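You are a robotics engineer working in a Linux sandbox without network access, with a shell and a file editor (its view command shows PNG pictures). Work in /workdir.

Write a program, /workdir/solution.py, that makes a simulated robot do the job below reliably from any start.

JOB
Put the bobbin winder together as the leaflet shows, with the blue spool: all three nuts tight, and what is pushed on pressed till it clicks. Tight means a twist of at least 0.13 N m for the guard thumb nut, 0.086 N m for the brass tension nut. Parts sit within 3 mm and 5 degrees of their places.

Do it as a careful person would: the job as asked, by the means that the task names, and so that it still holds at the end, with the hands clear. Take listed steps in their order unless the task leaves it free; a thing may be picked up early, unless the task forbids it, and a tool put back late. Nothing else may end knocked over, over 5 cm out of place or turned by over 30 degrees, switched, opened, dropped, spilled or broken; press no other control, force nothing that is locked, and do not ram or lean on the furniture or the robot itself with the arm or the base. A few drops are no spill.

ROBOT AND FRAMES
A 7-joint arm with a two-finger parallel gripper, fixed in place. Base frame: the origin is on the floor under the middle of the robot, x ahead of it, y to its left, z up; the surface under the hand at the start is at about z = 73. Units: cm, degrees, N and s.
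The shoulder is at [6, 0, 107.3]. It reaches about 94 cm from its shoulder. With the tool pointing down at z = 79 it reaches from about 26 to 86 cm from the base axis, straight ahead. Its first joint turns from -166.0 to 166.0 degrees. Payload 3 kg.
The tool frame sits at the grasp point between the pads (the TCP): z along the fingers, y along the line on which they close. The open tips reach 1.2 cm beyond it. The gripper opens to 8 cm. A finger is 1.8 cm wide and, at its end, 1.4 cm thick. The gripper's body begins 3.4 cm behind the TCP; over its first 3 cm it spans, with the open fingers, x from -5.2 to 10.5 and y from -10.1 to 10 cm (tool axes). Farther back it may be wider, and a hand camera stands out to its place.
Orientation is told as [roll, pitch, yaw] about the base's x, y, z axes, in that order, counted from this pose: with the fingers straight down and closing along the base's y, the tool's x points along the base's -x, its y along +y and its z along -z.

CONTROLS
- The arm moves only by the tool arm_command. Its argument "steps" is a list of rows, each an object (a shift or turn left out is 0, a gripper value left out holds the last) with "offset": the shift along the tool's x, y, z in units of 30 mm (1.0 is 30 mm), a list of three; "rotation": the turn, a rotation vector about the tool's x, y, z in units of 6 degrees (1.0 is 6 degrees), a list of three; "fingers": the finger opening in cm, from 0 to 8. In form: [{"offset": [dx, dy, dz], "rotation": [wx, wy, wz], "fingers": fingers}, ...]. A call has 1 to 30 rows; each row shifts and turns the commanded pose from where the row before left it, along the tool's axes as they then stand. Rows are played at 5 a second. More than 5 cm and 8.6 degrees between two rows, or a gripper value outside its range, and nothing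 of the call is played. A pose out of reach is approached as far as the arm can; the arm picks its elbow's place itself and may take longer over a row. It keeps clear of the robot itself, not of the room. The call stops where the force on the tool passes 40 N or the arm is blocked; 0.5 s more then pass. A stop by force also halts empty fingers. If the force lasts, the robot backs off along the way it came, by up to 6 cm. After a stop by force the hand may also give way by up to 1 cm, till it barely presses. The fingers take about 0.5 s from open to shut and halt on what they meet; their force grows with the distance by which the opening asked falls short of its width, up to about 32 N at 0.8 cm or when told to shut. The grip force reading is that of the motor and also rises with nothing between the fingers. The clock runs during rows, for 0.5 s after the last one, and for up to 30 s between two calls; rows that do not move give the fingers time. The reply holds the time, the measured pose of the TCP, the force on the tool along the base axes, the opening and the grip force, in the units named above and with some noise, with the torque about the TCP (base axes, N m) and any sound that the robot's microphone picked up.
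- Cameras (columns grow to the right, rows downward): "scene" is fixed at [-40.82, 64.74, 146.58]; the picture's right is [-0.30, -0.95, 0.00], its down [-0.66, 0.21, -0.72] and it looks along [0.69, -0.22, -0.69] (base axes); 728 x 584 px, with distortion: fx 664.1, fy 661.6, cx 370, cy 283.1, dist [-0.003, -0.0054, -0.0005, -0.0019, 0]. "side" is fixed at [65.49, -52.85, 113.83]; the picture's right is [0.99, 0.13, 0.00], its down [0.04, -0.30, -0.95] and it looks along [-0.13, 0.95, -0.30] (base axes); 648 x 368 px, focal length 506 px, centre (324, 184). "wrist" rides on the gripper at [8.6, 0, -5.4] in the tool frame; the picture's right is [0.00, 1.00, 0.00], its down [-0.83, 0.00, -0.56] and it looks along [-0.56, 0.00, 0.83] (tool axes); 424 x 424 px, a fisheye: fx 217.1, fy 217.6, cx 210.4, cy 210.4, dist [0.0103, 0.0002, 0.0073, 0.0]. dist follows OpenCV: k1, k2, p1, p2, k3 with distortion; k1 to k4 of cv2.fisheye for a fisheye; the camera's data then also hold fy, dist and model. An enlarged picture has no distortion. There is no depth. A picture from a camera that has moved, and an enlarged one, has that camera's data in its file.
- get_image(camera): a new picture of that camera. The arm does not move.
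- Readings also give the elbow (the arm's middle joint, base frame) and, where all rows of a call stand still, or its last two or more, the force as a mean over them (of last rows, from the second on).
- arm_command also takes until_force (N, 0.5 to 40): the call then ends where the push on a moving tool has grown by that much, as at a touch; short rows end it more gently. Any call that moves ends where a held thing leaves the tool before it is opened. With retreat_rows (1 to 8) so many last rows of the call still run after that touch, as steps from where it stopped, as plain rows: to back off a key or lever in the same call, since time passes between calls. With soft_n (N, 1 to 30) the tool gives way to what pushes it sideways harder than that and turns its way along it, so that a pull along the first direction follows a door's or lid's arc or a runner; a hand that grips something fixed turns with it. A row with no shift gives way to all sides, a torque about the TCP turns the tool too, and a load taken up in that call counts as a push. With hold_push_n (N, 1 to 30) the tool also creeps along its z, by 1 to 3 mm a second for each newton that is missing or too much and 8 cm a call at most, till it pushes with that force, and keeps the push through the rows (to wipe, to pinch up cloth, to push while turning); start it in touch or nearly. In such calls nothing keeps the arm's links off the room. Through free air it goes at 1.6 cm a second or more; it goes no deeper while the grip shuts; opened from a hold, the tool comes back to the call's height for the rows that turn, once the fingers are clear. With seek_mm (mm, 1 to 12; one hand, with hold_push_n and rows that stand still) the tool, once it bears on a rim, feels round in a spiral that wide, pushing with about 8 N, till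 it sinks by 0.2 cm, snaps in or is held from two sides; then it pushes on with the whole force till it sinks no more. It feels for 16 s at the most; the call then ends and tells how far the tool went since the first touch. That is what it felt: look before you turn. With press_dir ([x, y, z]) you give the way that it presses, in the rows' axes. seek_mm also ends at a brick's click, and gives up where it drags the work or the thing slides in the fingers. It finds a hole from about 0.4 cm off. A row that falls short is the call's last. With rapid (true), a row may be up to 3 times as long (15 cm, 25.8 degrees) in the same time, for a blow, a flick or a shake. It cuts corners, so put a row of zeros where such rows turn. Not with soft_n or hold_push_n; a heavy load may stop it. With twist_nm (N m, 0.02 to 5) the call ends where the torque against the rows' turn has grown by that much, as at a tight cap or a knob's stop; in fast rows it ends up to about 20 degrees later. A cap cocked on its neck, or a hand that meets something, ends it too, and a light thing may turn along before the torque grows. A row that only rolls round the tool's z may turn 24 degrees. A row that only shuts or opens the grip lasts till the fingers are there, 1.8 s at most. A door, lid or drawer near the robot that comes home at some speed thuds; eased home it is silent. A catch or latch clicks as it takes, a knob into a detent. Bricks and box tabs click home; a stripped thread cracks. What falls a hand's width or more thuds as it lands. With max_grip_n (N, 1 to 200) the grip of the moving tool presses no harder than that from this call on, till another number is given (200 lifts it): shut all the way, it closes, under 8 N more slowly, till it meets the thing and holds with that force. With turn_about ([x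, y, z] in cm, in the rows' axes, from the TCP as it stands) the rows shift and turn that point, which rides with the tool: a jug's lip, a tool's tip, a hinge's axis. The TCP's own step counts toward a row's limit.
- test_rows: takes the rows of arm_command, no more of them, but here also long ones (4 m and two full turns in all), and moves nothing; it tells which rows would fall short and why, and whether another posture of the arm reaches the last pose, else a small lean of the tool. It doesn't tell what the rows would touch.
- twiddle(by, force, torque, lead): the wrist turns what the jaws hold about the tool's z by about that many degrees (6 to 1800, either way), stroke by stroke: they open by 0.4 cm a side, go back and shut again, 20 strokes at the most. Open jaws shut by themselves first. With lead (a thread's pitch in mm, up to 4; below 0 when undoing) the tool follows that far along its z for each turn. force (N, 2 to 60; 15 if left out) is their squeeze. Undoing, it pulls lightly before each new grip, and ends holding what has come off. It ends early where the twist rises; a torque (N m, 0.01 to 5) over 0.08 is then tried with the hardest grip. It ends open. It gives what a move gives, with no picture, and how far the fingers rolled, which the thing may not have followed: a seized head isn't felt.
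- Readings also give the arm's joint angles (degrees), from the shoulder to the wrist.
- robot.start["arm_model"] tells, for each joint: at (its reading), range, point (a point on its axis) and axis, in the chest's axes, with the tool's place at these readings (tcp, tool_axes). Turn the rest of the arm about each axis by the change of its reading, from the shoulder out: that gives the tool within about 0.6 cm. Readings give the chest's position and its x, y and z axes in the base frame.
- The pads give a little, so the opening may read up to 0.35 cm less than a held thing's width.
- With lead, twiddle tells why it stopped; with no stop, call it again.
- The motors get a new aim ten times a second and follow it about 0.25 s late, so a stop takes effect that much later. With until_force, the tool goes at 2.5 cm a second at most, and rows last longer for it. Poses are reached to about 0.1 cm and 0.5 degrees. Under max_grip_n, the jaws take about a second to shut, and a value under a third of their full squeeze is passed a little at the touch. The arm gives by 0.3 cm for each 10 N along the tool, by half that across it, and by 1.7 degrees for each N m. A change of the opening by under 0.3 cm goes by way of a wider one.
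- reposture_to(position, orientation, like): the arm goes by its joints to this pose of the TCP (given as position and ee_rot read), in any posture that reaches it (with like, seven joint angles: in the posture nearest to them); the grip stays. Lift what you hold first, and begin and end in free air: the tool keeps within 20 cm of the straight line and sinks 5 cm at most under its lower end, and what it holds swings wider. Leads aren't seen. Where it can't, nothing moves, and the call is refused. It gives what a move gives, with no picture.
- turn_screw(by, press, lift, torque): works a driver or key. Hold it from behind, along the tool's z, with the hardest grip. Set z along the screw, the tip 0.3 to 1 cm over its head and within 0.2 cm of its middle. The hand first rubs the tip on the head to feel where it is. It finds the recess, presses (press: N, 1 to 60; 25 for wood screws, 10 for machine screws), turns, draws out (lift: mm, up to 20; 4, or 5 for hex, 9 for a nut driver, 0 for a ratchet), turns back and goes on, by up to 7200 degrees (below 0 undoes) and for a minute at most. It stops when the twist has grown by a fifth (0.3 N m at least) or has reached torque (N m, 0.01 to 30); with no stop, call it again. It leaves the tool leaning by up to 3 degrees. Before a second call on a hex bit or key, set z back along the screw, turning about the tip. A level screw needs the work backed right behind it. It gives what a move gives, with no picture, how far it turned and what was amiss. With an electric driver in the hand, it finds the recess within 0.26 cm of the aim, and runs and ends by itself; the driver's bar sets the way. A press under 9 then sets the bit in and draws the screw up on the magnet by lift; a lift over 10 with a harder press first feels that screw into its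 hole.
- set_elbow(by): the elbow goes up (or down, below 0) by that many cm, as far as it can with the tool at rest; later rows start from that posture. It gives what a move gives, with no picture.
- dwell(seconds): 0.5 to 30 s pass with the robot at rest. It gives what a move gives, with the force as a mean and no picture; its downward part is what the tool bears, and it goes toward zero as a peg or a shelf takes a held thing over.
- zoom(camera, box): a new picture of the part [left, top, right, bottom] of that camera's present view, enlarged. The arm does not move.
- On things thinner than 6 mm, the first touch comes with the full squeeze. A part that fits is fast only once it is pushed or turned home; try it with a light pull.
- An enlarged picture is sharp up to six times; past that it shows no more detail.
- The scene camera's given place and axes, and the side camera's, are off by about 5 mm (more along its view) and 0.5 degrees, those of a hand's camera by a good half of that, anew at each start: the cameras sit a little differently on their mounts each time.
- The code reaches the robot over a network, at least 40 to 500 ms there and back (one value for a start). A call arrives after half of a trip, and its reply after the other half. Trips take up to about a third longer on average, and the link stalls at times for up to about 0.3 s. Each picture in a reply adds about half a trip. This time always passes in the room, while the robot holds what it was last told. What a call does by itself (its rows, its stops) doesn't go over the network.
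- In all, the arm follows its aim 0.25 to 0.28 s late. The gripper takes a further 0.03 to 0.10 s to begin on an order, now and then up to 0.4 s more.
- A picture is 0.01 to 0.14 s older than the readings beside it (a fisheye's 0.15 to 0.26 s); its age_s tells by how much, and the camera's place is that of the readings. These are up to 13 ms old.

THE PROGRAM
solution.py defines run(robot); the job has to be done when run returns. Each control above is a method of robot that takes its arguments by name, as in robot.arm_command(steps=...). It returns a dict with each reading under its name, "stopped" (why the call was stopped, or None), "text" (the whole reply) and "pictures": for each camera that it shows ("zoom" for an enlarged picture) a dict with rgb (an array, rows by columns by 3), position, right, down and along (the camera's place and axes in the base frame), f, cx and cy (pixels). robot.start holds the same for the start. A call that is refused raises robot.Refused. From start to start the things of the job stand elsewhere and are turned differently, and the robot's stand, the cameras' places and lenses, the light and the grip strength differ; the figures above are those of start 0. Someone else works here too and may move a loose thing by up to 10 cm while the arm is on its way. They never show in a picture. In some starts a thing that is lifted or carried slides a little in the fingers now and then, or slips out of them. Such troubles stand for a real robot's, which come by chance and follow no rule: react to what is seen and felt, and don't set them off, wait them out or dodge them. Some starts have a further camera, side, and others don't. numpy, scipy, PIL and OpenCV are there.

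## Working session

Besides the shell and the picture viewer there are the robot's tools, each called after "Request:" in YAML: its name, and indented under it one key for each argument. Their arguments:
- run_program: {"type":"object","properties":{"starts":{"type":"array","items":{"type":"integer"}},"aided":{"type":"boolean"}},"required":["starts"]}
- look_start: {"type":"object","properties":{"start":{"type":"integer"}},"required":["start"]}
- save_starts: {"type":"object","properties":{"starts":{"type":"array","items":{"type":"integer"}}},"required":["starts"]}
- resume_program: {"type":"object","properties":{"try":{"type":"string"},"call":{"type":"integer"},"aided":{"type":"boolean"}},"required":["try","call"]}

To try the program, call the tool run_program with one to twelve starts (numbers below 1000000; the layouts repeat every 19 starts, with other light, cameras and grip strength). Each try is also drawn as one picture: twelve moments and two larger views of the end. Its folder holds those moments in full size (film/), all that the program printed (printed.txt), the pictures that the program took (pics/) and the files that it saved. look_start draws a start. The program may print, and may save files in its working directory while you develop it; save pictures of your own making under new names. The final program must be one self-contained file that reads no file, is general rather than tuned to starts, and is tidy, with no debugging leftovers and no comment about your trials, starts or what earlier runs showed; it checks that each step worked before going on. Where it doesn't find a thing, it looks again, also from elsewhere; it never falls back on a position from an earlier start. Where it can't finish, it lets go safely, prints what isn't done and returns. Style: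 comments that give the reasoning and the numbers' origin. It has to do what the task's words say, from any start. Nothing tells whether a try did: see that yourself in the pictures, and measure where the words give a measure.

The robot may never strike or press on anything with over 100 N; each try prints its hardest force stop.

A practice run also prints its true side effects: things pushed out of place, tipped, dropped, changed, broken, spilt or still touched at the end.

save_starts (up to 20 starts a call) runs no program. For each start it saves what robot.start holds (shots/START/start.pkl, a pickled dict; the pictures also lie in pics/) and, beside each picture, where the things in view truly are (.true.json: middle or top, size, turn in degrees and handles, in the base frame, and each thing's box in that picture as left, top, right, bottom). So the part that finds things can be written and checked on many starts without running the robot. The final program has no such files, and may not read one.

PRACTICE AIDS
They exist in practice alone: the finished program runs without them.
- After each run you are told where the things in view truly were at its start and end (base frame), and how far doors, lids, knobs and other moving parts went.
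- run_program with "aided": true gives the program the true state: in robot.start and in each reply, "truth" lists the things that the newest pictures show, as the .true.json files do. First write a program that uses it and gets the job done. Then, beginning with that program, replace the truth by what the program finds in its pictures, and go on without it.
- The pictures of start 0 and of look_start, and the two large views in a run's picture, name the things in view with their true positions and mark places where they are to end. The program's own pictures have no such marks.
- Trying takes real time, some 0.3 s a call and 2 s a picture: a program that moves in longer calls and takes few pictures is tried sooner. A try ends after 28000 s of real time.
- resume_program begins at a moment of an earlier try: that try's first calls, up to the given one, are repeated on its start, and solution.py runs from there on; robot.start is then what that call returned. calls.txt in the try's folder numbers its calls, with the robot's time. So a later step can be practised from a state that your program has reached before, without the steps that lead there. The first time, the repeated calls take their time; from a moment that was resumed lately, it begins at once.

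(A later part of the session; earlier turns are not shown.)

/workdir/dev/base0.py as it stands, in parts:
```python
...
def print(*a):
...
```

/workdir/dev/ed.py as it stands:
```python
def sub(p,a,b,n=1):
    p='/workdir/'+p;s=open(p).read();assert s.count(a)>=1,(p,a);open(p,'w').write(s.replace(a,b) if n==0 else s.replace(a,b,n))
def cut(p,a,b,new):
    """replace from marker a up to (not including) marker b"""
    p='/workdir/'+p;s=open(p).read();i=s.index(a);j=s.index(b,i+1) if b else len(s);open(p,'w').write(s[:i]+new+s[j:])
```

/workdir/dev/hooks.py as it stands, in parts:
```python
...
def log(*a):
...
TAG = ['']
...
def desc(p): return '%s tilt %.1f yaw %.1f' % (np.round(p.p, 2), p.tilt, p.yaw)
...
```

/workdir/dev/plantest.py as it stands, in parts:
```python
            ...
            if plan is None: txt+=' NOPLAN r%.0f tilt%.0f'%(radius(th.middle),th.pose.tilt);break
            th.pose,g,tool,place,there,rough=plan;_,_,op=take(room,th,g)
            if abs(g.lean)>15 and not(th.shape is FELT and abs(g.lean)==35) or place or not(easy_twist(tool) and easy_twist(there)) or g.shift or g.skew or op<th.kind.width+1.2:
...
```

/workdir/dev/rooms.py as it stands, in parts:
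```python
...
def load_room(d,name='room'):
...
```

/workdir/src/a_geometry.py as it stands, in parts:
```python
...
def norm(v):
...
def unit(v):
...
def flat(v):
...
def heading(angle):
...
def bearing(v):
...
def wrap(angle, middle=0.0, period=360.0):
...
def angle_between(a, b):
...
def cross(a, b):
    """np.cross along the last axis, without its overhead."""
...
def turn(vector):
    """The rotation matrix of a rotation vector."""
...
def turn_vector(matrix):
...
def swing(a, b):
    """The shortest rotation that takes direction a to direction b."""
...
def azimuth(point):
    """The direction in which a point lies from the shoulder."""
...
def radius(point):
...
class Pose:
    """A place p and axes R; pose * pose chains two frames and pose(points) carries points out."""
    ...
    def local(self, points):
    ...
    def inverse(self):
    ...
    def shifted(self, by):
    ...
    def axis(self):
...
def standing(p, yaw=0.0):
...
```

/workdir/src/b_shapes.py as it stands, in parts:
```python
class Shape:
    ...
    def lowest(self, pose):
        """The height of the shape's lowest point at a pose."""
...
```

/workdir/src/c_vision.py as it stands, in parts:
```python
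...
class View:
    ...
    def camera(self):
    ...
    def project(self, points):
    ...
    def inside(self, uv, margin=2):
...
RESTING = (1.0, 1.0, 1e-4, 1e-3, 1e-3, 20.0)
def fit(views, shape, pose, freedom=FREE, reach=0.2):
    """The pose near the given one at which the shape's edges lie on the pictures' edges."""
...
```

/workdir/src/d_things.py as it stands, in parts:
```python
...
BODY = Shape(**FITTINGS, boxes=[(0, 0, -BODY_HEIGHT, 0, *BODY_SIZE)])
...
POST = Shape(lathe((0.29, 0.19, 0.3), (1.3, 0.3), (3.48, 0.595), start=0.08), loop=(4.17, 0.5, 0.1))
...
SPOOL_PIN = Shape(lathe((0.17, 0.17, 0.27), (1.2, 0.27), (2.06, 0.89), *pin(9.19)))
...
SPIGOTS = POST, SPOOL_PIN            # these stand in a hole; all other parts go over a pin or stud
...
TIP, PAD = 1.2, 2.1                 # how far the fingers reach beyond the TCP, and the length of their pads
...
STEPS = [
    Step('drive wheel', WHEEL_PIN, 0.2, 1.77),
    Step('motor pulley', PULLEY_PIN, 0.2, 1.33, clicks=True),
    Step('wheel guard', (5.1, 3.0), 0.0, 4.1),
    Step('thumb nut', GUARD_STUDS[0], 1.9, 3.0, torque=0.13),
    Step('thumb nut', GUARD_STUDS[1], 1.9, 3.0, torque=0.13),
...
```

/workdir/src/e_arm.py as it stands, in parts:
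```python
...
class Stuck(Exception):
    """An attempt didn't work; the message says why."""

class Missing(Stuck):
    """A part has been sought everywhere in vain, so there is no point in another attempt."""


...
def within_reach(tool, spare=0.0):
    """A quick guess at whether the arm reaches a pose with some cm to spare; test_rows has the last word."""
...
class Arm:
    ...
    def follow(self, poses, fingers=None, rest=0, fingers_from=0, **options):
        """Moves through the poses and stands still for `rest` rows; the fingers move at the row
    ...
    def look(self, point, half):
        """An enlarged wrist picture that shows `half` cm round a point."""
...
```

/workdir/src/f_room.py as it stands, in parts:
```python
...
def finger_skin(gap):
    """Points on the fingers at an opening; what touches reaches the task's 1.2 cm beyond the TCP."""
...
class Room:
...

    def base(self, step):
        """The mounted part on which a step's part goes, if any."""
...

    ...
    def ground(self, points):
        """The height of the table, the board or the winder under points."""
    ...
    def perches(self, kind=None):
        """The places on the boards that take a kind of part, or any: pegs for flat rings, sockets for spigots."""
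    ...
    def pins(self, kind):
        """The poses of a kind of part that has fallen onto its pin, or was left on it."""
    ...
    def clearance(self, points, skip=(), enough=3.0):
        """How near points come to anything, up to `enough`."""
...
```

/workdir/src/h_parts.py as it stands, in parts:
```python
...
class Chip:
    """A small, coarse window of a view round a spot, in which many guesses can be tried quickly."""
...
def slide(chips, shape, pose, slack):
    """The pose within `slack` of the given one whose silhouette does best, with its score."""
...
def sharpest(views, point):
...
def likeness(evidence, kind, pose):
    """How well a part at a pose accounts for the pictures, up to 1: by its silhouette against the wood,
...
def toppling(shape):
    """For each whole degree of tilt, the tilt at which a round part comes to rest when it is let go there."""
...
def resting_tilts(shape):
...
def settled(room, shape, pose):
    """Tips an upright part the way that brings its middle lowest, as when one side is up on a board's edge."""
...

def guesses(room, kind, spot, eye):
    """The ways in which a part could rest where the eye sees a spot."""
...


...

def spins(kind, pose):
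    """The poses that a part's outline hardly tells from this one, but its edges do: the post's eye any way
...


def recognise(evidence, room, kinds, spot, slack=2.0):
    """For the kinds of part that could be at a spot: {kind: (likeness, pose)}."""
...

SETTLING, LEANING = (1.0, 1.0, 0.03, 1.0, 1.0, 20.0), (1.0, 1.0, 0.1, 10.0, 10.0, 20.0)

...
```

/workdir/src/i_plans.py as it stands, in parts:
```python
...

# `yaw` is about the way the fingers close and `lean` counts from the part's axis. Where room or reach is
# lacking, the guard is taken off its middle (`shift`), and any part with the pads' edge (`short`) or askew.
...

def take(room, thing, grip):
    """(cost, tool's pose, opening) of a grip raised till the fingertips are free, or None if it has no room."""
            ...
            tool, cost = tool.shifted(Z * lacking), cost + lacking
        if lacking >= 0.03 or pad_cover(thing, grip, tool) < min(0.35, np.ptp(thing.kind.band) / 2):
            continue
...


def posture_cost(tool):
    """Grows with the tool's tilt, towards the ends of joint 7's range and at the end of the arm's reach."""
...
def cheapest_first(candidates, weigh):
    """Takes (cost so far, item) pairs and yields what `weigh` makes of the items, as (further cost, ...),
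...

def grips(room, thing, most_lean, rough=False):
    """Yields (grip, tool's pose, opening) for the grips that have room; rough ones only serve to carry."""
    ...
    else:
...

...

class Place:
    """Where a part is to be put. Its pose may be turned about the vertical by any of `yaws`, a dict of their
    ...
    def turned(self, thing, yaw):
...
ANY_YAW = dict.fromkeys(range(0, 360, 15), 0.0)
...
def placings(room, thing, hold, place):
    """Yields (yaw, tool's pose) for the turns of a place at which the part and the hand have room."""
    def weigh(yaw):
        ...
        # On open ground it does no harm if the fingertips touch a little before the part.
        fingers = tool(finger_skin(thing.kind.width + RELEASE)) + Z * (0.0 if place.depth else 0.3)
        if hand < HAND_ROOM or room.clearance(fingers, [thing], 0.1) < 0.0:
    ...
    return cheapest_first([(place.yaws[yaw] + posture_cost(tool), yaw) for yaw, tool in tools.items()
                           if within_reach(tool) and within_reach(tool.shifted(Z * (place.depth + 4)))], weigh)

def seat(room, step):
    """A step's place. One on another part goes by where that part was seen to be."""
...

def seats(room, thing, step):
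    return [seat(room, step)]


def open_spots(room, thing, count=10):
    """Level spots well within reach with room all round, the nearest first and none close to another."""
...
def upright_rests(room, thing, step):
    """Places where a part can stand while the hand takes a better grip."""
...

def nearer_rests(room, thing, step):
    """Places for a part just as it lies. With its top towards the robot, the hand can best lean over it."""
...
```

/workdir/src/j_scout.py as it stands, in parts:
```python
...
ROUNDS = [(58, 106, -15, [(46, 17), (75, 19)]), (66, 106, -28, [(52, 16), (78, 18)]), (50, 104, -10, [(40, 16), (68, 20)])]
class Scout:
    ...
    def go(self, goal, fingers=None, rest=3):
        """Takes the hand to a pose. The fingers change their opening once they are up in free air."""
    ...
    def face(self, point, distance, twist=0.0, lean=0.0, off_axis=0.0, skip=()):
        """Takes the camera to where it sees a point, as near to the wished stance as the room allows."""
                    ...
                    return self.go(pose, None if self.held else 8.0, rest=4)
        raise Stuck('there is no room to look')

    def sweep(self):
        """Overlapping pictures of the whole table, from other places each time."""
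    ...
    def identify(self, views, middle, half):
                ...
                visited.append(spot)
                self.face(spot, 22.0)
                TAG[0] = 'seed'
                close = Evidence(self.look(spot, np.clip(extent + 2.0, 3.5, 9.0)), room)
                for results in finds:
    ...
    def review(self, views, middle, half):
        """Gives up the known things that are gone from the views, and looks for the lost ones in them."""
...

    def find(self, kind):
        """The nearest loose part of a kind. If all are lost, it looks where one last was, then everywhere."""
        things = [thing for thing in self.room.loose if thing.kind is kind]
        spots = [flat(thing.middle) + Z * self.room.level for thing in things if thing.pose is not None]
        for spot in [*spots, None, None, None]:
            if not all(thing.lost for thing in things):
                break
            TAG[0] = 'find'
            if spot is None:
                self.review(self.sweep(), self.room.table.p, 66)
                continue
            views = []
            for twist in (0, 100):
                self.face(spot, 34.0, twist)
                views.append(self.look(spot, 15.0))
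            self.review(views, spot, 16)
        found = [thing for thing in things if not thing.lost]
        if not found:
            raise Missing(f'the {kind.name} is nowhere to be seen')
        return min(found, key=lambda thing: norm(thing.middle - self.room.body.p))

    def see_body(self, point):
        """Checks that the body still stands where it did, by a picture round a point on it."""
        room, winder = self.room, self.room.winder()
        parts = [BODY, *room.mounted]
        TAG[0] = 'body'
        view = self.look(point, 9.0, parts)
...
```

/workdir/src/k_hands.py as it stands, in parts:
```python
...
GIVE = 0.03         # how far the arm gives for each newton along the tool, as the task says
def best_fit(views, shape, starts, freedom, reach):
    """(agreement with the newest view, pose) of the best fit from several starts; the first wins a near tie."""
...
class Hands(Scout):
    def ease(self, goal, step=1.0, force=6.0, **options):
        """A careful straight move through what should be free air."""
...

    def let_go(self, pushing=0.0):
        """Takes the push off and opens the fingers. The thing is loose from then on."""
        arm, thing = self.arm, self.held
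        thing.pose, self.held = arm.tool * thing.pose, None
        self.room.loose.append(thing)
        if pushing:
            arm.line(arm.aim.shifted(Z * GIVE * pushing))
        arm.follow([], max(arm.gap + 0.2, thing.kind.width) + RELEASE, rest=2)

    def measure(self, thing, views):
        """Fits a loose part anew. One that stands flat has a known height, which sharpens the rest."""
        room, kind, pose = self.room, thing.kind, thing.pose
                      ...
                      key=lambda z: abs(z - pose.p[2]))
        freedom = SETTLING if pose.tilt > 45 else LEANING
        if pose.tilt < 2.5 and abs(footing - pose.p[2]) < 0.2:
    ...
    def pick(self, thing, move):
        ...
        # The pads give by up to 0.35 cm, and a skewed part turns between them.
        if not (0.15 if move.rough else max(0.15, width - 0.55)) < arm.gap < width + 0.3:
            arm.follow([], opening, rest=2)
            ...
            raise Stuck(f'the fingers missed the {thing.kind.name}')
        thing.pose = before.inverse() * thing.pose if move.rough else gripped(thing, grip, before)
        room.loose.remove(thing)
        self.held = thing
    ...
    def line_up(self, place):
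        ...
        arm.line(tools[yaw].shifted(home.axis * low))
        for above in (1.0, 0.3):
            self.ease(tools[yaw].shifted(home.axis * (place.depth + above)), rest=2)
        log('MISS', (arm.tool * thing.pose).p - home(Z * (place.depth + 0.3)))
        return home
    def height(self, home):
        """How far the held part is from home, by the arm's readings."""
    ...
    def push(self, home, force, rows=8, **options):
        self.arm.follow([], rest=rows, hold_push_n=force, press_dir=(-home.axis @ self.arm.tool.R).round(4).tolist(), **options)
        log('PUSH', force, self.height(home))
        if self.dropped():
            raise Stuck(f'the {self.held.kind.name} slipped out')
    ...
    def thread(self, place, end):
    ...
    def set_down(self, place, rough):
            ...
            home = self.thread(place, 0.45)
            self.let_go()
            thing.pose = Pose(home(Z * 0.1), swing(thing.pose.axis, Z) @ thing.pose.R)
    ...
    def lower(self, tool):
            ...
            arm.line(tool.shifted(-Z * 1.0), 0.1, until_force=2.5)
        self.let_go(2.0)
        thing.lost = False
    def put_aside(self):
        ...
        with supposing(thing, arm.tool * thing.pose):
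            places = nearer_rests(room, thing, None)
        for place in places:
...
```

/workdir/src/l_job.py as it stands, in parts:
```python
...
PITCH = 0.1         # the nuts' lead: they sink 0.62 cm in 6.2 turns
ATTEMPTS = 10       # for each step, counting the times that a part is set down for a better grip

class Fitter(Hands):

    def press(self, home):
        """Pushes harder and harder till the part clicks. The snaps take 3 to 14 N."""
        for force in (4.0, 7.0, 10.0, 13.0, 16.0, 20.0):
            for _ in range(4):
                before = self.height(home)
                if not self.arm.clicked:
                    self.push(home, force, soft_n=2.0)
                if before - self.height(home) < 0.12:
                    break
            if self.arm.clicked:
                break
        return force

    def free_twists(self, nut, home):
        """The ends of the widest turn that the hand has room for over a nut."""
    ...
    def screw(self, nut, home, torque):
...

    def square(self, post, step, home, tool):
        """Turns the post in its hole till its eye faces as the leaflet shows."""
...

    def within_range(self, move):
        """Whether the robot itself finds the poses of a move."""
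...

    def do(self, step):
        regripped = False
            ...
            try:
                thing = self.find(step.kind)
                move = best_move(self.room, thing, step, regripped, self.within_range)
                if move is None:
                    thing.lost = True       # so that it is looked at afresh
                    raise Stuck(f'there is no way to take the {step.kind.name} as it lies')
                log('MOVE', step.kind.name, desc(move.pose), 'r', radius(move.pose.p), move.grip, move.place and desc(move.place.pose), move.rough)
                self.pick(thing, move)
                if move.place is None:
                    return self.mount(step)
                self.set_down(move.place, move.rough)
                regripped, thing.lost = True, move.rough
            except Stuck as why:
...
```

```bash
cd /workdir && cat > /tmp/e.py <<'E'
exec(open('/workdir/dev/ed.py').read())
cut('src/h_parts.py',"def guesses","def spins",'''def guesses(room, kind, spot, eye, propped):
    """The ways in which a part could rest where the eye sees a spot: by itself, or `propped` up by something."""
    shape, poses, tilts = kind.shape, [], resting_tilts(kind.shape)
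    if propped:
        tilts = [12, 25] if kind.symmetry == 1 else [tilt for tilt in range(20, 170, 15) if shape.squat or 50 < tilt < 130]
    around = np.clip(shape.radius, 1.5, 2.0) * np.array([heading(a) for a in range(0, 360, 45)])
    for tilt, spin in itertools.product(tilts, (0, 90) if kind.symmetry == 1 and propped else (90,)):
        if kind.reversible and tilt > 100:
            continue
        turns = (8 if kind.symmetry == 1 else 1) if tilt % 180 == 0 else 8 if kind.reversible and tilt == 90 else 16
        for yaw in np.arange(turns) * 22.5:
            pose = Pose((0, 0, 0), turn(Z * yaw) @ turn(Y * tilt) @ turn(Z * spin))
            pose = pose.shifted(flat(spot - pose(shape.middle)) - Z * shape.lowest(pose))
            # A tall part shows beyond its foot.
            nearer = flat(eye - spot) * (pose(shape.middle)[2] - 0.7) / (eye[2] - spot[2])
            for by in [0 * X] + [nearer] * int(norm(nearer) > 0.8):
                poses += [pose.shifted(by + Z * z) for z in np.unique(room.ground(spot + by + around)) if abs(z - spot[2]) < 2.6]
                if tilt == 0 and shape.squat:
                    tipped = [settled(room, shape, pose.shifted(by + more)) for more in [0 * X, *around[::2] / 3]]
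                    poses += [pose for pose in tipped if pose.tilt > 1]
    return poses + [perch for perch in room.perches(kind) + room.pins(kind) if norm(flat(perch.p - spot)) < 3.0]


def at_rest(shape, pose):
    return any(abs(pose.tilt - tilt) <= 2 for tilt in resting_tilts(shape))


def oddness(room, kind, pose):
    """What speaks against a pose: a squat part seldom leaves its foot, and none floats or sinks into the ground."""
    if any(norm(perch.p - pose.p) < 0.5 for perch in room.perches(kind) + room.pins(kind)):
        return 0.0
    points = pose(kind.shape.points)
    gap = (points[:, 2] - room.ground(points)).min()
    taken = any(norm(flat(perch.p - pose(kind.shape.middle))) < 1.2 for perch in room.perches())
    return 0.12 * (kind.shape.squat and pose.tilt > 45) + 0.4 * np.clip(abs(gap) - 0.25, 0, 0.6) + 0.25 * taken


''')
cut('src/h_parts.py',"def recognise","SETTLING, LEANING =",'''def recognise(evidence, room, kinds, spot):
    """For the kinds of part that could be at a spot: {kind: (likeness, pose)}."""
    evidence = [item for item in evidence if item.view.inside(item.view.project(spot), 3)]
    if not evidence:
        return {}
    views, chips = [item.view for item in evidence], [Chip(item, spot, 10.0) for item in evidence]
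    eye = np.mean([view.camera.p for view in views], 0)
    results = {}

    def offer(kind, pose, handicap=0.0):
        pose = fit(views, kind.shape, pose, SETTLING if at_rest(kind.shape, pose) else LEANING, 0.3)
        pose = fit(sharpest(views, spot), kind.shape, pose, RESTING, 0.12)      # far views may be 1 mm off
        mark = (likeness(evidence, kind, pose) or 0.0) - oddness(room, kind, pose) - handicap
        if mark > results.get(kind, (0.0,))[0]:
            results[kind] = mark, pose

    def search(propped, most):
        slid = [(*slide(chips, kind.shape, pose, 2.0), kind) for kind in kinds
                for pose in guesses(room, kind, spot, eye, propped)]
        least, tried = max([0.15] + [score - 0.3 for score, _, _ in slid]), collections.defaultdict(list)
        for _, pose, kind in sorted(((score - oddness(room, kind, pose), pose, kind) for score, pose, kind in slid
                                     if score > least), key=lambda guess: -guess[0]):
            shape = kind.shape
            if len(tried[kind]) == most or any(norm(pose.p - other.p) < 0.35 + 0.2 * shape.size
                                               and angle_between(pose.axis, other.axis) < (4 if pose.tilt < 20 else 25)
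                                               for other in tried[kind]):
                continue
            tried[kind].append(pose)
            if kind.symmetry == 1 or 45 < pose.tilt < 135:      # a long outline needs a finer yaw than the guesses have
                pose = max((slide(chips, shape, pose.turned(Z * yaw, pose(shape.middle)), 0.8)
                            for yaw in np.arange(-12, 13, 3)), key=lambda slid: slid[0])[1]
            for way in spins(kind, pose):
                offer(kind, way, 0.04 * propped)

    search(False, 3 if len(kinds) > 2 else 8)
    for kind in sorted(results, key=lambda kind: -results[kind][0])[:2]:
        if results[kind][0] < 0.65:     # it may have been caught by the edge of its shadow
            pose = results[kind][1]
            for by in (X, -X, Y, -Y):
                offer(kind, pose.shifted(by * min(0.6, 0.2 * kind.shape.size)))
    if len(kinds) <= 2 and all(mark < 0.65 for mark, _ in results.values()):
        search(True, 8)
    return results


''')

# ---- plans
cut('src/i_plans.py',"# `yaw` is about","def take",'''# `way` is the part's kind, or its rim. `yaw` is about the way the fingers close. `lean` counts from the part's
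# axis, but from the vertical in a `rough` grip, which only serves to carry. Where room or reach is lacking,
# the guard is taken off its middle (`shift`), and any part with the pads' edge (`short`) or askew.
Grip = collections.namedtuple('Grip', 'way rough yaw lean shift short skew')
LEANS = (0, 15, 25, 35, 45, 53, 62)
STEEPEST = 56                       # tilted farther than this, the hand meets the table
HAND_ROOM = 0.3                     # the least that the hand keeps from anything
RELEASE = 0.8                       # how much wider than a part the fingers open to let it go


def bare_grip(thing, grip):
    """The tool's pose for a grip, without regard to what is in the way, and the part's width between the pads."""
    kind, pose, wish = grip.way, thing.pose, heading(grip.yaw)
    if kind.symmetry == 1:
        line = pose.R[:, 1]
    elif 12 < pose.tilt < 168:      # the hand is 20 cm wide, so only a level line leaves it room
        line = unit(cross(Z, pose.axis))
    else:
        line = unit(wish - (wish @ pose.axis) * pose.axis)
    line = turn(Z * grip.skew) @ line * np.sign(line @ wish)
    up = Z if grip.rough else pose.axis
    down = unit((up @ line) * line - up)
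    R = np.column_stack([cross(line, down), line, down]) @ turn(-Y * grip.lean)
    pivot, width, skew = pose((grip.shift, 0, kind.pivot)), kind.width, np.radians(abs(grip.skew))
    if kind.symmetry == 1:
        width = (width + 1.4 * np.sin(skew)) / np.cos(skew)
    elif skew:
        across = (pose(thing.shape.corners) - pivot) @ line
        pivot, width = pivot + line * (across.max() + across.min()) / 2, np.ptp(across)
    return Pose(pivot - (kind.tips + TIP - kind.pivot) * R[:, 2] - grip.short * unit(flat(R[:, 2])), R), width


def pad_cover(thing, grip, tool):
    """The length of the part that the pads cover; their edge may miss a round part's middle by a little."""
    low, high = grip.way.band
    line = tool.local(thing.pose([(grip.shift, 0, z) for z in np.linspace(low, high, 40)]))
    beyond = min(0.1 * grip.way.width, 0.3) * (grip.short > 0)
    covered = (np.abs(line[:, 0]) < 0.85 + beyond) & (line[:, 2] > TIP - PAD) & (line[:, 2] < TIP + beyond)
    return (high - low) * covered.mean()


''')
sub('src/i_plans.py',"np.ptp(thing.kind.band) / 2","np.ptp(grip.way.band) / 2")
cut('src/i_plans.py',"def grips(","class Place",'''def grips(room, thing, most_lean, rough, makeshift):
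    """Yields (grip, tool's pose, opening) for the grips that have room, `makeshift` ones included or not."""
    pose, shifts, skews = thing.pose, [0], [0]
    if thing.kind.symmetry == 1:
        yaws, shifts, skews = pose.yaw + np.array([-90, 90]), (0, -2.5, 2.5, -5, 5), (0, -15, 15, -28, 28)
    elif 12 < pose.tilt < 168:
        yaws, skews = bearing(pose.axis) + np.array([-90, 90]), (0, -20, 20, -40, 40, -60, 60, 90)
    else:
        yaws = np.arange(0, 360, 15)
    leans = {side * lean for lean in LEANS for side in (-1, 1) if lean <= most_lean}
    choices = itertools.product(thing.kind.ways if rough else [thing.kind], [rough], yaws, leans, shifts,
                                *(((0, 0.5), skews) if makeshift else ([0], [0])))
    tools = {grip: bare_grip(thing, grip)[0] for grip in itertools.starmap(Grip, choices)}
    return cheapest_first([(posture_cost(tool) + abs(grip.lean) / 30 * (not rough) + abs(grip.shift) / 3 + 4 * grip.short
                            + abs(grip.skew) / 8, grip) for grip, tool in tools.items()
                           if angle_between(tool.axis, -Z) < STEEPEST and within_reach(tool, -0.3)],
                          lambda grip: take(room, thing, grip))


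def gripped(thing, grip, tool):
    """The part's pose in the tool's frame once the pads have centred and squared it. A round part is
    as good one way round as another, so its y is taken to run from pad to pad."""
    hold = tool.inverse() * thing.pose
    if grip.skew or grip.short:
        return hold
    pivot = hold((grip.shift, 0, grip.way.pivot))
    hold = hold.turned(turn_vector(swing(hold.axis, hold.axis * (1, 0, 1))), pivot)
    if thing.kind.symmetry == 1:
        hold = hold.turned(turn_vector(swing(hold.R[:, 1], Y * np.sign(hold.R[1, 1]))), pivot)
    elif not thing.kind.symmetry:
        hold = Pose(hold.p, np.column_stack([cross(Y, hold.axis), Y, hold.axis]))
    return hold.shifted(-Y * pivot[1])


''')
sub('src/i_plans.py',"finger_skin(thing.kind.width + RELEASE))","finger_skin(round(thing.width + RELEASE, 1)))")
sub('src/i_plans.py',"""                           if within_reach(tool) and within_reach(tool.shifted(Z * (place.depth + 4)))], weigh)""",
"""                           if (place.depth or angle_between(tool.axis, -Z) < STEEPEST) and within_reach(tool)
                           and within_reach(tool.shifted(Z * (place.depth + 4)))], weigh)""")
sub('src/i_plans.py',"def seats(room, thing, step):\n    return [seat(room, step)]\n\n\n","")
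cut('src/i_plans.py',"def nearer_rests",None,'''def lying(shape, R, spot):
    """The pose at which a shape that is turned by R touches the ground over a spot."""
    pose = Pose((0, 0, 0), R)
    return pose.shifted(spot - flat(pose(shape.middle)) - Z * shape.lowest(pose))


def righting_tilts(thing):
    """Tilts from which a fallen part topples nearer to upright than it is, with 12 degrees to spare; the best first."""
    if thing.kind.symmetry or thing.shape in SPIGOTS:
        return []
    rests, tilts = toppling(thing.shape), []
    for rest in resting_tilts(thing.shape):
        if rest < thing.pose.tilt - 30:
            limit = np.flatnonzero(rests == rest)[-1] - 12
            tilts += [(rest + limit) / 2, limit]
    return tilts


def tilted_rests(room, thing, tilt):
    """Places for a part at a tilt about the line between the pads."""
    return [Place(lying(thing.shape, turn(Y * side * tilt), spot), ANY_YAW)
            for spot in open_spots(room, thing, 4) for side in (-1, 1)]


def nearer_rests(room, thing):
    """Places for a part just as it lies. With its top towards the robot, the hand can best lean over it."""
    return [Place(lying(thing.shape, turn(Z * (azimuth(spot) + 180 - bearing(thing.pose.axis))) @ thing.pose.R, spot),
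                  {yaw: abs(wrap(yaw)) / 20 * (45 < thing.pose.tilt < 168) for yaw in ANY_YAW})
            for spot in open_spots(room, thing)]


# The part's pose (one that is alike at both ends may be seen the other way up), how it is taken, where it
# goes (None for its seat) and the tool's pose there.
Move = collections.namedtuple('Move', 'pose grip tool place there')


@contextlib.contextmanager
def supposing(thing, pose):
    """Plans as if a thing were elsewhere."""
    known, thing.pose = thing.pose, pose
    try:
        yield
    finally:
        thing.pose = known


def best_move(room, thing, step, regripped, approve, carry=True):
    """The best approved way to get a part nearer to its seat, or None: straight there; else to stand somewhere
    for a better grip; else to be turned over; else to be carried to where one of these will work."""
    poses = [thing.pose]
    if thing.kind.reversible:
        poses.append(thing.pose.turned(180 * thing.pose.R[:, 0], thing.middle))
        poses = sorted((pose for pose in poses if pose.tilt < 110), key=lambda pose: pose.axis @ heading(azimuth(pose.p)))

    @functools.cache
    def leads_on(place, yaw):
        pose = place.turned(thing, yaw)
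        if norm(pose(thing.shape.middle) - thing.middle) < 3.0 and angle_between(pose.axis, thing.pose.axis) < 20:
            return False
        with supposing(thing, pose):
            return best_move(room, thing, step, True, lambda move: True, False) is not None

    def first(find_places, most_lean, rough=False, carrying=False):
        for pose in poses:
            with supposing(thing, pose):
                places, hopeless = None, set()
                for grip, tool, _ in grips(room, thing, most_lean, rough, carrying):
                    places = find_places() if places is None else places
                    hold = tool.inverse() * pose if carrying else gripped(thing, grip, tool)
                    thing.width = bare_grip(thing, grip)[1]
                    for place in places:
                        # What a lean allows at a place doesn't depend on the side from which a round part was taken.
                        alike = place, grip.way, round(bearing(hold.axis[[0, 2]]) / 4)
                        if alike in hopeless and not carrying and not thing.kind.symmetry:
                            continue
                        yaw, there = next((found for found in itertools.islice(placings(room, thing, hold, place), 4)
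                                           if not carrying or leads_on(place, found[0])), (None, None))
                        if there is None:
                            hopeless.add(alike)
                            continue
                        if carrying:    # the place is told by the hold as the pads leave it, and only one yaw leads on
                            place = Place(there * gripped(thing, grip, tool), {0: 0.0, -15: 5.0, 15: 5.0})
                        move = Move(pose, grip, tool, place, there)
                        if approve(move):
                            return move
        return None

    # The tilt of a small, squat part in the fingers is hard to see, so it should be known from the start.
    if poses[0].tilt < (4 if thing.shape.squat and not thing.kind.symmetry else 12):
        move = first(lambda: [seat(room, step)], 45 if regripped else 15)
        if move:
            return move._replace(place=None)
    move = first(lambda: upright_rests(room, thing, step), 62)
    with supposing(thing, poses[0]):
        tilts = righting_tilts(thing)
    for tilt in tilts:
        move = move or first(lambda: tilted_rests(room, thing, tilt), 53, rough=True)
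    return move or (first(lambda: nearer_rests(room, thing), 53, rough=True, carrying=True) if carry else None)


''')

# ---- scout
sub('src/j_scout.py',"""                self.face(spot, 22.0)
                TAG[0] = 'seed'
""","""                with contextlib.suppress(NoRoom):
                    self.face(spot, 22.0)
                TAG[0] = 'seed'
""")
sub('src/j_scout.py',"raise Stuck('there is no room to look')","raise NoRoom('there is no room to look')")
sub('src/e_arm.py',"class Missing(Stuck):",'''class NoRoom(Stuck):
    """The hand can't go where it was meant to, and hasn't moved."""


class Missing(Stuck):''')
cut('src/j_scout.py',"    def find(self, kind):","    def see_body",'''    def find(self, kind):
        """The nearest loose part of a kind. If all are lost, it looks where one last was, then on and behind
        the winder, then everywhere."""
        room = self.room
        things = [thing for thing in room.loose if thing.kind is kind]
        looks = [(flat(thing.middle) + Z * room.level, 15.0, ((0, 0), (100, -20))) for thing in things if thing.pose is not None]
        looks += [(room.body.p, 22.0, ((-80, -10), (45, -25), (170, -10)))] + [(None, 0, ())] * len(ROUNDS)
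        for spot, half, stances in looks:
            if not all(thing.lost for thing in things):
                break
            TAG[0] = 'find'
            if spot is None:
                self.review(self.sweep(), room.table.p, 66)
                continue
            views = []
            for twist, lean in stances:
                with contextlib.suppress(NoRoom):
                    self.face(spot, 34.0, twist, lean, skip=[BODY, *room.mounted])
                    views.append(self.look(spot, half))
            self.review(views, spot, 1.2 * half)
        found = [thing for thing in things if not thing.lost]
        if not found:
            raise Missing(f'the {kind.name} is nowhere to be seen')
        return min(found, key=lambda thing: norm(thing.middle - room.body.p))

''')

# ---- hands
cut('src/k_hands.py',"    def let_go","    def measure",'''    def let_go(self, pushing=0.0):
        """Opens the fingers; the thing is loose from then on. Of a hard push all but 6 N is taken off
        first, so that the fingers don't spring down; taking off more might pull a snap out again."""
        arm, thing = self.arm, self.held
        thing.pose, self.held = arm.tool * thing.pose, None
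        self.room.loose.append(thing)
        if pushing > 7.0:
            arm.line(arm.aim.shifted(Z * GIVE * (pushing - 6.0)))
        arm.follow([], max(arm.gap + 0.2, thing.width) + RELEASE, rest=2)

''')
sub('src/k_hands.py',"freedom = SETTLING if pose.tilt > 45 else LEANING","freedom = SETTLING if pose.tilt > 45 and at_rest(kind.shape, pose) else LEANING")
sub('src/k_hands.py',"(0.15 if move.rough else","(0.15 if grip.skew else")
sub('src/k_hands.py',"        thing.pose = before.inverse() * thing.pose if move.rough else gripped(thing, grip, before)\n","        thing.pose, thing.width = gripped(thing, grip, before), width\n")
sub('src/k_hands.py',"self.let_go(2.0)","self.let_go()")
sub('src/k_hands.py',"nearer_rests(room, thing, None)","nearer_rests(room, thing)")
sub('src/k_hands.py',"""        for above in (1.0, 0.3):
            self.ease(tools[yaw].shifted(home.axis * (place.depth + above)), rest=2)
""","""        for above in (1.0, 0.4, 0.3, 0.2):      # each move scatters anew, so a poor one is made again
            goal = tools[yaw].shifted(home.axis * (place.depth + above))
            self.ease(goal, rest=2)
            if above < 1.0 and norm(flat(arm.tool.p - goal.p)) < 0.08:
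                break
""")

# ---- job
sub('src/l_job.py',"ATTEMPTS = 10 ","ATTEMPTS = 14 ")
cut('src/l_job.py',"    def press","    def free_twists",'''    def press(self, home):
        """Pushes harder and harder till the part clicks; the snaps take 3 to 14 N. Returns the last push."""
        last = 0.0
        for force in (4.0, 7.0, 10.0, 13.0, 16.0, 20.0):
            for _ in range(4):
                if self.arm.clicked:
                    return last
                before, last = self.height(home), force
                self.push(home, force, soft_n=2.0)
                if before - self.height(home) < 0.12:
                    break
        return last

''')
cut('src/l_job.py',"    def square","    def within_range",'''    def see_closely(self, thing, height, half, starts, freedom):
        """Measures a part on the winder from two sides, by pictures round the point at a height on its axis."""
        point, views = thing.pose(Z * height), []
        for twist in (0, 90):
            self.face(point, 18.0, twist, skip=[thing])
            TAG[0] = 'close'
            views.append(self.look(point, half, [thing]))
        mark, thing.pose = best_fit(views, thing.shape, starts, freedom, 0.2)
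        log('NOTE close', desc(thing.pose), mark)

    def square(self, post, home, tool):
        """Turns the post in its hole till its eye faces as the leaflet shows. `tool` is where it was let go."""
        arm = self.arm
        for tries_left in (3, 2, 1, 0):
            self.see_closely(post, 3.3, 2.5, [post.pose.turned(Z * by) for by in (0, -6, 6)], (0.1, 0.1, 0.1, 1e-3, 1e-3, 20.0))
            wrong = wrap(post.pose.yaw - self.room.body.yaw, 0.0, 180.0)
            log('NOTE post off by', wrong)
            if abs(wrong) < 2.0 or not tries_left:
                return
            self.go(tool.shifted(Z * 4.5), post.width + 1.6)
            self.ease(tool, rest=1)
            arm.follow([], 0.0, rest=1)
            arm.line(arm.aim.turned(-Z * wrong, home.p), twist_nm=0.2, rest=2)
            self.push(home, 4.0, 4, soft_n=2.0)
            arm.follow([], post.width + RELEASE, rest=2)
            self.ease(tool.shifted(Z * 4.5), 1.5)
            post.pose = post.pose.turned(-Z * wrong)

    def mount(self, step):
        arm, thing = self.arm, self.held
        arm.clicked = False
        home = self.thread(seat(self.room, step), 0.0 if step.short else -0.3)
        if not step.clicks and (step.torque or self.height(home) > 0.25):
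            self.push(home, 4.0, soft_n=2.0)
        self.let_go(self.press(home) if step.clicks else 0.0)
        if step.torque:
            self.screw(thing, home, step.torque)
        tool, home = arm.aim, home * Pose(-Z * step.short)
        self.ease(tool.shifted(Z * 4.5), 1.5, rest=4)
        if abs(self.see_seat(thing, step, home)) > 0.2:
            raise Stuck(f'the {thing.kind.name} is not down on its seat')
        if thing.shape is POST:
            self.square(thing, home, tool)
        if thing.shape is SPOOL_PIN:    # three parts go over its tip, 9 cm up, so its lean matters
            self.see_closely(thing, 4.7, 5.0, [thing.pose], (0.3, 0.3, 0.1, 3.0, 3.0, 1e-3))
        if step.clicks and not arm.clicked:
            raise Stuck(f'the {thing.kind.name} did not click')
        self.room.fix(thing, step)

''')
sub('src/f_room.py',"    def base(self, step):",'''    def fix(self, thing, step):
        """Counts a loose part as mounted at a step's seat."""
        self.loose.remove(thing)
        thing.pose = Pose(step.seat.p, self.body.R.T @ thing.pose.R)
        self.mounted.append(thing)

    def base(self, step):''')
sub('src/l_job.py',"""                thing = self.find(step.kind)
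""","""                thing = self.find(step.kind)
                if not step.clicks and not step.torque and self.seated(thing, step):
                    return self.room.fix(thing, step)
""")
sub('src/l_job.py',"    def do(self, step):",'''    def seated(self, thing, step):
        """Whether a part that left the fingers early has slid home by itself."""
        home = self.room.body * step.seat
        tilt = min(thing.pose.tilt, 180 - thing.pose.tilt) if thing.kind.reversible else thing.pose.tilt
        return (norm(thing.middle - home(thing.shape.middle)) < 0.2 and tilt < 3.0
                and (thing.kind.symmetry != 1 or abs(wrap(thing.pose.yaw - home.yaw)) < 3.0))

    def do(self, step):''')
sub('src/l_job.py',", move.rough)\n                self.pick",")\n                self.pick")
sub('src/l_job.py',"move.grip, move.place and","move.grip.way.band, tuple(move.grip)[1:], move.place and")
sub('src/l_job.py',"self.set_down(move.place, move.rough)","self.set_down(move.place, move.grip.rough)")
sub('src/l_job.py',"True, move.rough","True, move.grip.rough")
sub('src/k_hands.py',"""        log('PUSH', force, self.height(home))
""","""        log('PUSH', force, self.held and self.height(home))
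""")
sub('dev/plantest.py',"th.pose,g,tool,place,there,rough=plan;","th.pose,g,tool,place,there=plan;rough=g.rough;")
E
python3 /tmp/e.py && dev/build.sh && timeout 550 python3 dev/plantest.py 0 1 2 3 4 5 6 7 8 9 10 11 12 13 14 15 16 17 18
```

```text
2352 solution.py
0 2s seats r<=67 wheel guard [r81 t0 L0 sh2.5]; brass nut [r63 t33 L-35 ->rest t0]; blue spool [r60 t90 L45 ->rest t0]
1 2s seats r<=63 bobbin [r43 t27 L-25 ->rest t0]; blue spool [r61 t90 L45 ->rest t0 TW 32 221]
2 2s seats r<=54 drive wheel [r70 t11 L0 ->rest t0]; guide post [r67 t90 L-62 ->rest t0]
3 1s seats r<=63 
4 2s seats r<=63 drive wheel [r89 t0 L-45 ->rest t0]; guide post [r72 t90 L-62 ->rest t0]; bobbin [r85 t25 L-53 ->rest t0 TW 223 -8]
5 2s seats r<=64 wheel guard [r56 t0 L0 TW 12 -115]; guide post [r57 t90 L62 narrow ->rest t0]; spring [r87 t0 L25 ->rest t0]; spool cap [r71 t19 L-45 ->rest t0]
6 2s seats r<=68 wheel guard [r83 t5 L15 sh-5.0 TW 61 -109]; guide post [r70 t90 L62 ->rest t0]
7 3s seats r<=62 guide post [r62 t90 L0 ->rest t90] [r57 t90 L-62 ->rest t0]; spring [r87 t0 L-35 ->rest t0]; blue spool [r78 t90 L45 ->rest t0]
8 2s seats r<=64 guide post [r58 t90 L0 ->rest t90] [r59 t90 L62 ->rest t0 TW 131 207]
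9 1s seats r<=72 guide post [r85 t90 L-62 ->rest t0]
10 2s seats r<=60 guide post [r61 t90 L62 ->rest t0 TW 43 203]; spool cap [r53 t28 L-25 ->rest t0]
11 3s seats r<=75 wheel guard [r87 t0 L-35 sh-5.0 sk-15 ->rest t0]; guide post [r86 t90 L25 sk60 short ->rest t90 TW -9 -106] [r71 t90 L-53 ->rest t0]; bobbin [r88 t0 L-35 ->rest t0]; spool cap [r81 t23 L35 ->rest t0]
12 1s seats r<=57 guide post [r62 t90 L62 ->rest t0 TW 44 204]
13 1s seats r<=64 guide post [r50 t90 L62 ->rest t0]
14 2s seats r<=70 thumb nut [r85 t41 L25 ->rest t28 TW 55 -116] [r66 t28 L-25 ->rest t0]
15 2s seats r<=75 speed knob [r62 t25 L-25 ->rest t0]; bobbin [r73 t27 L25 ->rest t0]; brass nut [r85 t0 L25 narrow ->rest t0]
16 2s seats r<=60 wheel guard [r59 t0 L0 TW -5 -107]; guide post [r45 t90 L62 ->rest t0]
17 1s seats r<=77 guide post [r74 t90 L-62 ->rest t0]
18 2s seats r<=64 thumb nut [r66 t21 L15 ->rest t0]; guide post [r56 t90 L62 ->rest t0]
```

```bash
cd /workdir && cat > dev/droptest.py <<'E'
exec(open('/workdir/dev/rooms.py').read())
import time
rng=np.random.default_rng(int(sys.argv[1]));N=int(sys.argv[2]);tot=collections.Counter();bad=collections.Counter()
def rest(room,th,pose):
    sh=th.shape
    if len(sh.boxes): t=0
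    else: t=toppling(sh)[int(round(pose.tilt))]
    R=turn(Z*bearing(pose.axis))@turn(Y*t) if not len(sh.boxes) else turn(Z*pose.yaw)
    m=pose(sh.middle);return lying(sh,R,flat(m)+Z*room.ground(m))
for n in range(N):
    s=rng.integers(19);k=rng.integers(16);room=load_room('rooms',str(s));t0=time.time()
    for step in STEPS[:k]:
        th=next((t for t in room.loose if t.kind is step.kind),None);th.pose=room.body*step.seat;room.fix(th,step)
    step=STEPS[k];th=next(t for t in room.loose if t.kind is step.kind);sh=th.shape
    if th.pose is None: continue
    a,b=th.middle,room.body(step.seat.p)
    while True:
        p=flat(a+(b-a)*rng.uniform(0,1.05)+rng.normal(0,3,3));tilt=rng.choice([0] if len(sh.boxes) else [t for t in resting_tilts(sh) if not(sh in SPIGOTS and t%180==0)])
        pose=lying(sh,turn(Z*rng.uniform(0,360))@turn(Y*tilt),p+Z*room.ground(p))
        if np.ptp(room.ground(pose(sh.points)))<.1 and room.clearance(pose(sh.points)+.05*Z,[th])>0.01 and radius(p)<86: break
    th.pose=pose;th.lost=False;where='body' if pose.p[2]>room.level+3.9 and sh.lowest(pose)>room.level+3 else 'table';txt='';ok=False
    q=room.body.local(th.middle)
    for n in range(6):
        plan=best_move(room,th,step,n>0,lambda m:True)
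        if plan is None: txt+=' NOPLAN r%.0f tilt%.0f'%(radius(th.middle),th.pose.tilt);break
        th.pose,g,tool,place,there=plan
        txt+=' [t%.0f %sL%d%s%s]'%(th.pose.tilt,'R' if g.rough else '',g.lean,(' sk%d'%g.skew if g.skew else '')+(' short' if g.short else ''),' ->t%.0f'%place.pose.tilt if place else '')
        if place is None: ok=True;break
        th.pose=there*gripped(th,g,tool)
        th.pose=standing(place.pose.p,th.pose.yaw) if place.depth else rest(room,th,th.pose)
    tot[where]+=1;bad[where]+=not ok
    if not ok or len(sys.argv)>3 or time.time()-t0>12: print(s,k,step.kind.name,where,q.round(1),txt,'%.0fs'%(time.time()-t0),flush=True)
print(dict(bad),dict(tot))
E
(timeout 280 python3 dev/droptest.py 1 40 v > /tmp/d1.txt 2>&1 & timeout 280 python3 dev/droptest.py 2 120 > /tmp/d2.txt 2>&1; wait); cat /tmp/d1.txt /tmp/d2.txt
```

```text
(no output)
```

```bash
cd /workdir; ls; wc -l src/*.py; cat dev/build.sh; cat dev/hooks.py; cat dev/droptest.py
```

```text
__pycache__
dev
pics
runs
shots
solution.py
src
start0
   123 src/a_geometry.py
   149 src/b_shapes.py
   270 src/c_vision.py
   140 src/d_things.py
   174 src/e_arm.py
   137 src/f_room.py
   108 src/g_search.py
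   278 src/h_parts.py
   294 src/i_plans.py
   217 src/j_scout.py
   249 src/k_hands.py
   213 src/l_job.py
  2352 total
#!/bin/bash
# usage: build.sh [extra files...]
cd /workdir; cat src/*.py "$@" > solution.py; python3 -m py_compile solution.py && wc -l solution.py


# ---- development hooks (not in the final program) ----
import pickle, time, os, sys
from PIL import Image
np.set_printoptions(precision=2, suppress=True, linewidth=200)
_T0 = time.time()
def log(*a):
    with open('log.txt', 'a') as f: f.write(' '.join(str(round(x, 2)) if isinstance(x, float) else str(x) for x in a) + '\n')
_N = [0]
def _wrap_arm():
    call0, look0, init0 = Arm.command, Arm.look, Arm.__init__
    def init(self, robot):
        init0(self, robot)
        pickle.dump({k: v for k, v in robot.start.items() if k != 'pictures'} | {'pictures': {'wrist': robot.start['pictures'].get('wrist')}}, open('start.pkl', 'wb'))
    def call(self, rows, **a):
        stopped = call0(self, rows, **a); r = self.reading; a = dict(steps=rows, **a); control = 'mv'
        _N[0] += 1
        known = ('t', 'position', 'ee_rot', 'ft_force', 'wrist_torque', 'finger_gap', 'grip_force', 'joint angles', 'elbow', 'chest', 'joints allow')
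        extra = [l for l in r['text'].split('\n') if not l.startswith(tuple(k + (':' if k not in ('chest', 'joints allow') else '') for k in known))]
        b = {k: (len(v) if k == 'steps' else (round(v, 2) if isinstance(v, float) else v)) for k, v in a.items()}
        f = [s['fingers'] for s in a.get('steps', []) if 'fingers' in s]
        log('   #%d t=%.0f' % (_N[0], r['t']), control.replace('arm_command', 'mv'), b, ('f=%.2f' % f[0]) if f else '', r['position'], r['ee_rot'], 'F', r['ft_force'], 'gap', r['finger_gap'], r['grip_force'], extra or '')
        return stopped
    def look(self, point, half):
        box = self.lens.box((self.tool * self.lens.mount).local(point), half)
        r = self.robot.zoom(camera='wrist', box=box); p = r['pictures']['zoom']
        _N[0] += 1
        v = View(p, self.lens, self.gap); v.n = _N[0]
        os.makedirs('v', exist_ok=True)
        pickle.dump(dict(p, rgb=cv2.imencode('.png', p['rgb'])[1], gap=self.gap, point=np.array(point), half=half, truth=r.get('truth'), tag=TAG[0], wood=self.lens.wood,
                         error=(self.lens.error.p, self.lens.error.R), given=(self.lens.given.p, self.lens.given.R)), open('v/%04d.pkl' % _N[0], 'wb'))
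        log('   #%d look' % _N[0], TAG[0], np.array(point), half)
        return v
    reaches0 = Arm.reaches
    def reaches(self, poses):
        _N[0] += 1; r = reaches0(self, poses); log('   #%d test' % _N[0], r, poses[-1].p); return r
    Arm.command, Arm.look, Arm.__init__, Arm.reaches = call, look, init, reaches
TAG = ['']
_wrap_arm()

def desc(p): return '%s tilt %.1f yaw %.1f' % (np.round(p.p, 2), p.tilt, p.yaw)
def save_room(room, name='room'):
    P = lambda p: None if p is None else (p.p, p.R)
    pickle.dump(dict(n=_N[0], level=room.level, table=P(room.table), leaflet=P(room.leaflet), body=P(room.body), boards=[P(b) for b in room.boards],
                     loose=[(t.kind.name, P(t.pose), t.lost) for t in room.loose], mounted=[(t.kind.name, P(t.pose)) for t in room.mounted]), open(name + '.pkl', 'wb'))
def save_state(f, done):
    log('STEP', done, STEPS[done].kind.name, 'call', _N[0], 't', f.arm.reading['t'], 'cpu', time.process_time())
    save_room(f.room, 'room%d' % done)
    L = f.arm.lens
    pickle.dump(dict(given=(L.given.p, L.given.R), error=(L.error.p, L.error.R), wood=L.wood, data=L.data, side=L.side, facing=f.facing, rounds=f.rounds), open('lens.pkl', 'wb'))
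exec(open('/workdir/dev/rooms.py').read())
import time
rng=np.random.default_rng(int(sys.argv[1]));N=int(sys.argv[2]);tot=collections.Counter();bad=collections.Counter()
def rest(room,th,pose):
    sh=th.shape
    if len(sh.boxes): t=0
    else: t=toppling(sh)[int(round(pose.tilt))]
    R=turn(Z*bearing(pose.axis))@turn(Y*t) if not len(sh.boxes) else turn(Z*pose.yaw)
    m=pose(sh.middle);return lying(sh,R,flat(m)+Z*room.ground(m))
for n in range(N):
    s=rng.integers(19);k=rng.integers(16);room=load_room('rooms',str(s));t0=time.time()
    for step in STEPS[:k]:
        th=next((t for t in room.loose if t.kind is step.kind),None);th.pose=room.body*step.seat;room.fix(th,step)
    step=STEPS[k];th=next(t for t in room.loose if t.kind is step.kind);sh=th.shape
    if th.pose is None: continue
    a,b=th.middle,room.body(step.seat.p)
    while True:
        p=flat(a+(b-a)*rng.uniform(0,1.05)+rng.normal(0,3,3));tilt=rng.choice([0] if len(sh.boxes) else [t for t in resting_tilts(sh) if not(sh in SPIGOTS and t%180==0)])
        pose=lying(sh,turn(Z*rng.uniform(0,360))@turn(Y*tilt),p+Z*room.ground(p))
        if np.ptp(room.ground(pose(sh.points)))<.1 and room.clearance(pose(sh.points)+.05*Z,[th])>0.01 and radius(p)<86: break
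    th.pose=pose;th.lost=False;where='body' if pose.p[2]>room.level+3.9 and sh.lowest(pose)>room.level+3 else 'table';txt='';ok=False
    q=room.body.local(th.middle)
    for n in range(6):
        plan=best_move(room,th,step,n>0,lambda m:True)
        if plan is None: txt+=' NOPLAN r%.0f tilt%.0f'%(radius(th.middle),th.pose.tilt);break
        th.pose,g,tool,place,there=plan
        txt+=' [t%.0f %sL%d%s%s]'%(th.pose.tilt,'R' if g.rough else '',g.lean,(' sk%d'%g.skew if g.skew else '')+(' short' if g.short else ''),' ->t%.0f'%place.pose.tilt if place else '')
        if place is None: ok=True;break
        th.pose=there*gripped(th,g,tool)
        th.pose=standing(place.pose.p,th.pose.yaw) if place.depth else rest(room,th,th.pose)
    tot[where]+=1;bad[where]+=not ok
    if not ok or len(sys.argv)>3 or time.time()-t0>12: print(s,k,step.kind.name,where,q.round(1),txt,'%.0fs'%(time.time()-t0),flush=True)
print(dict(bad),dict(tot))
```

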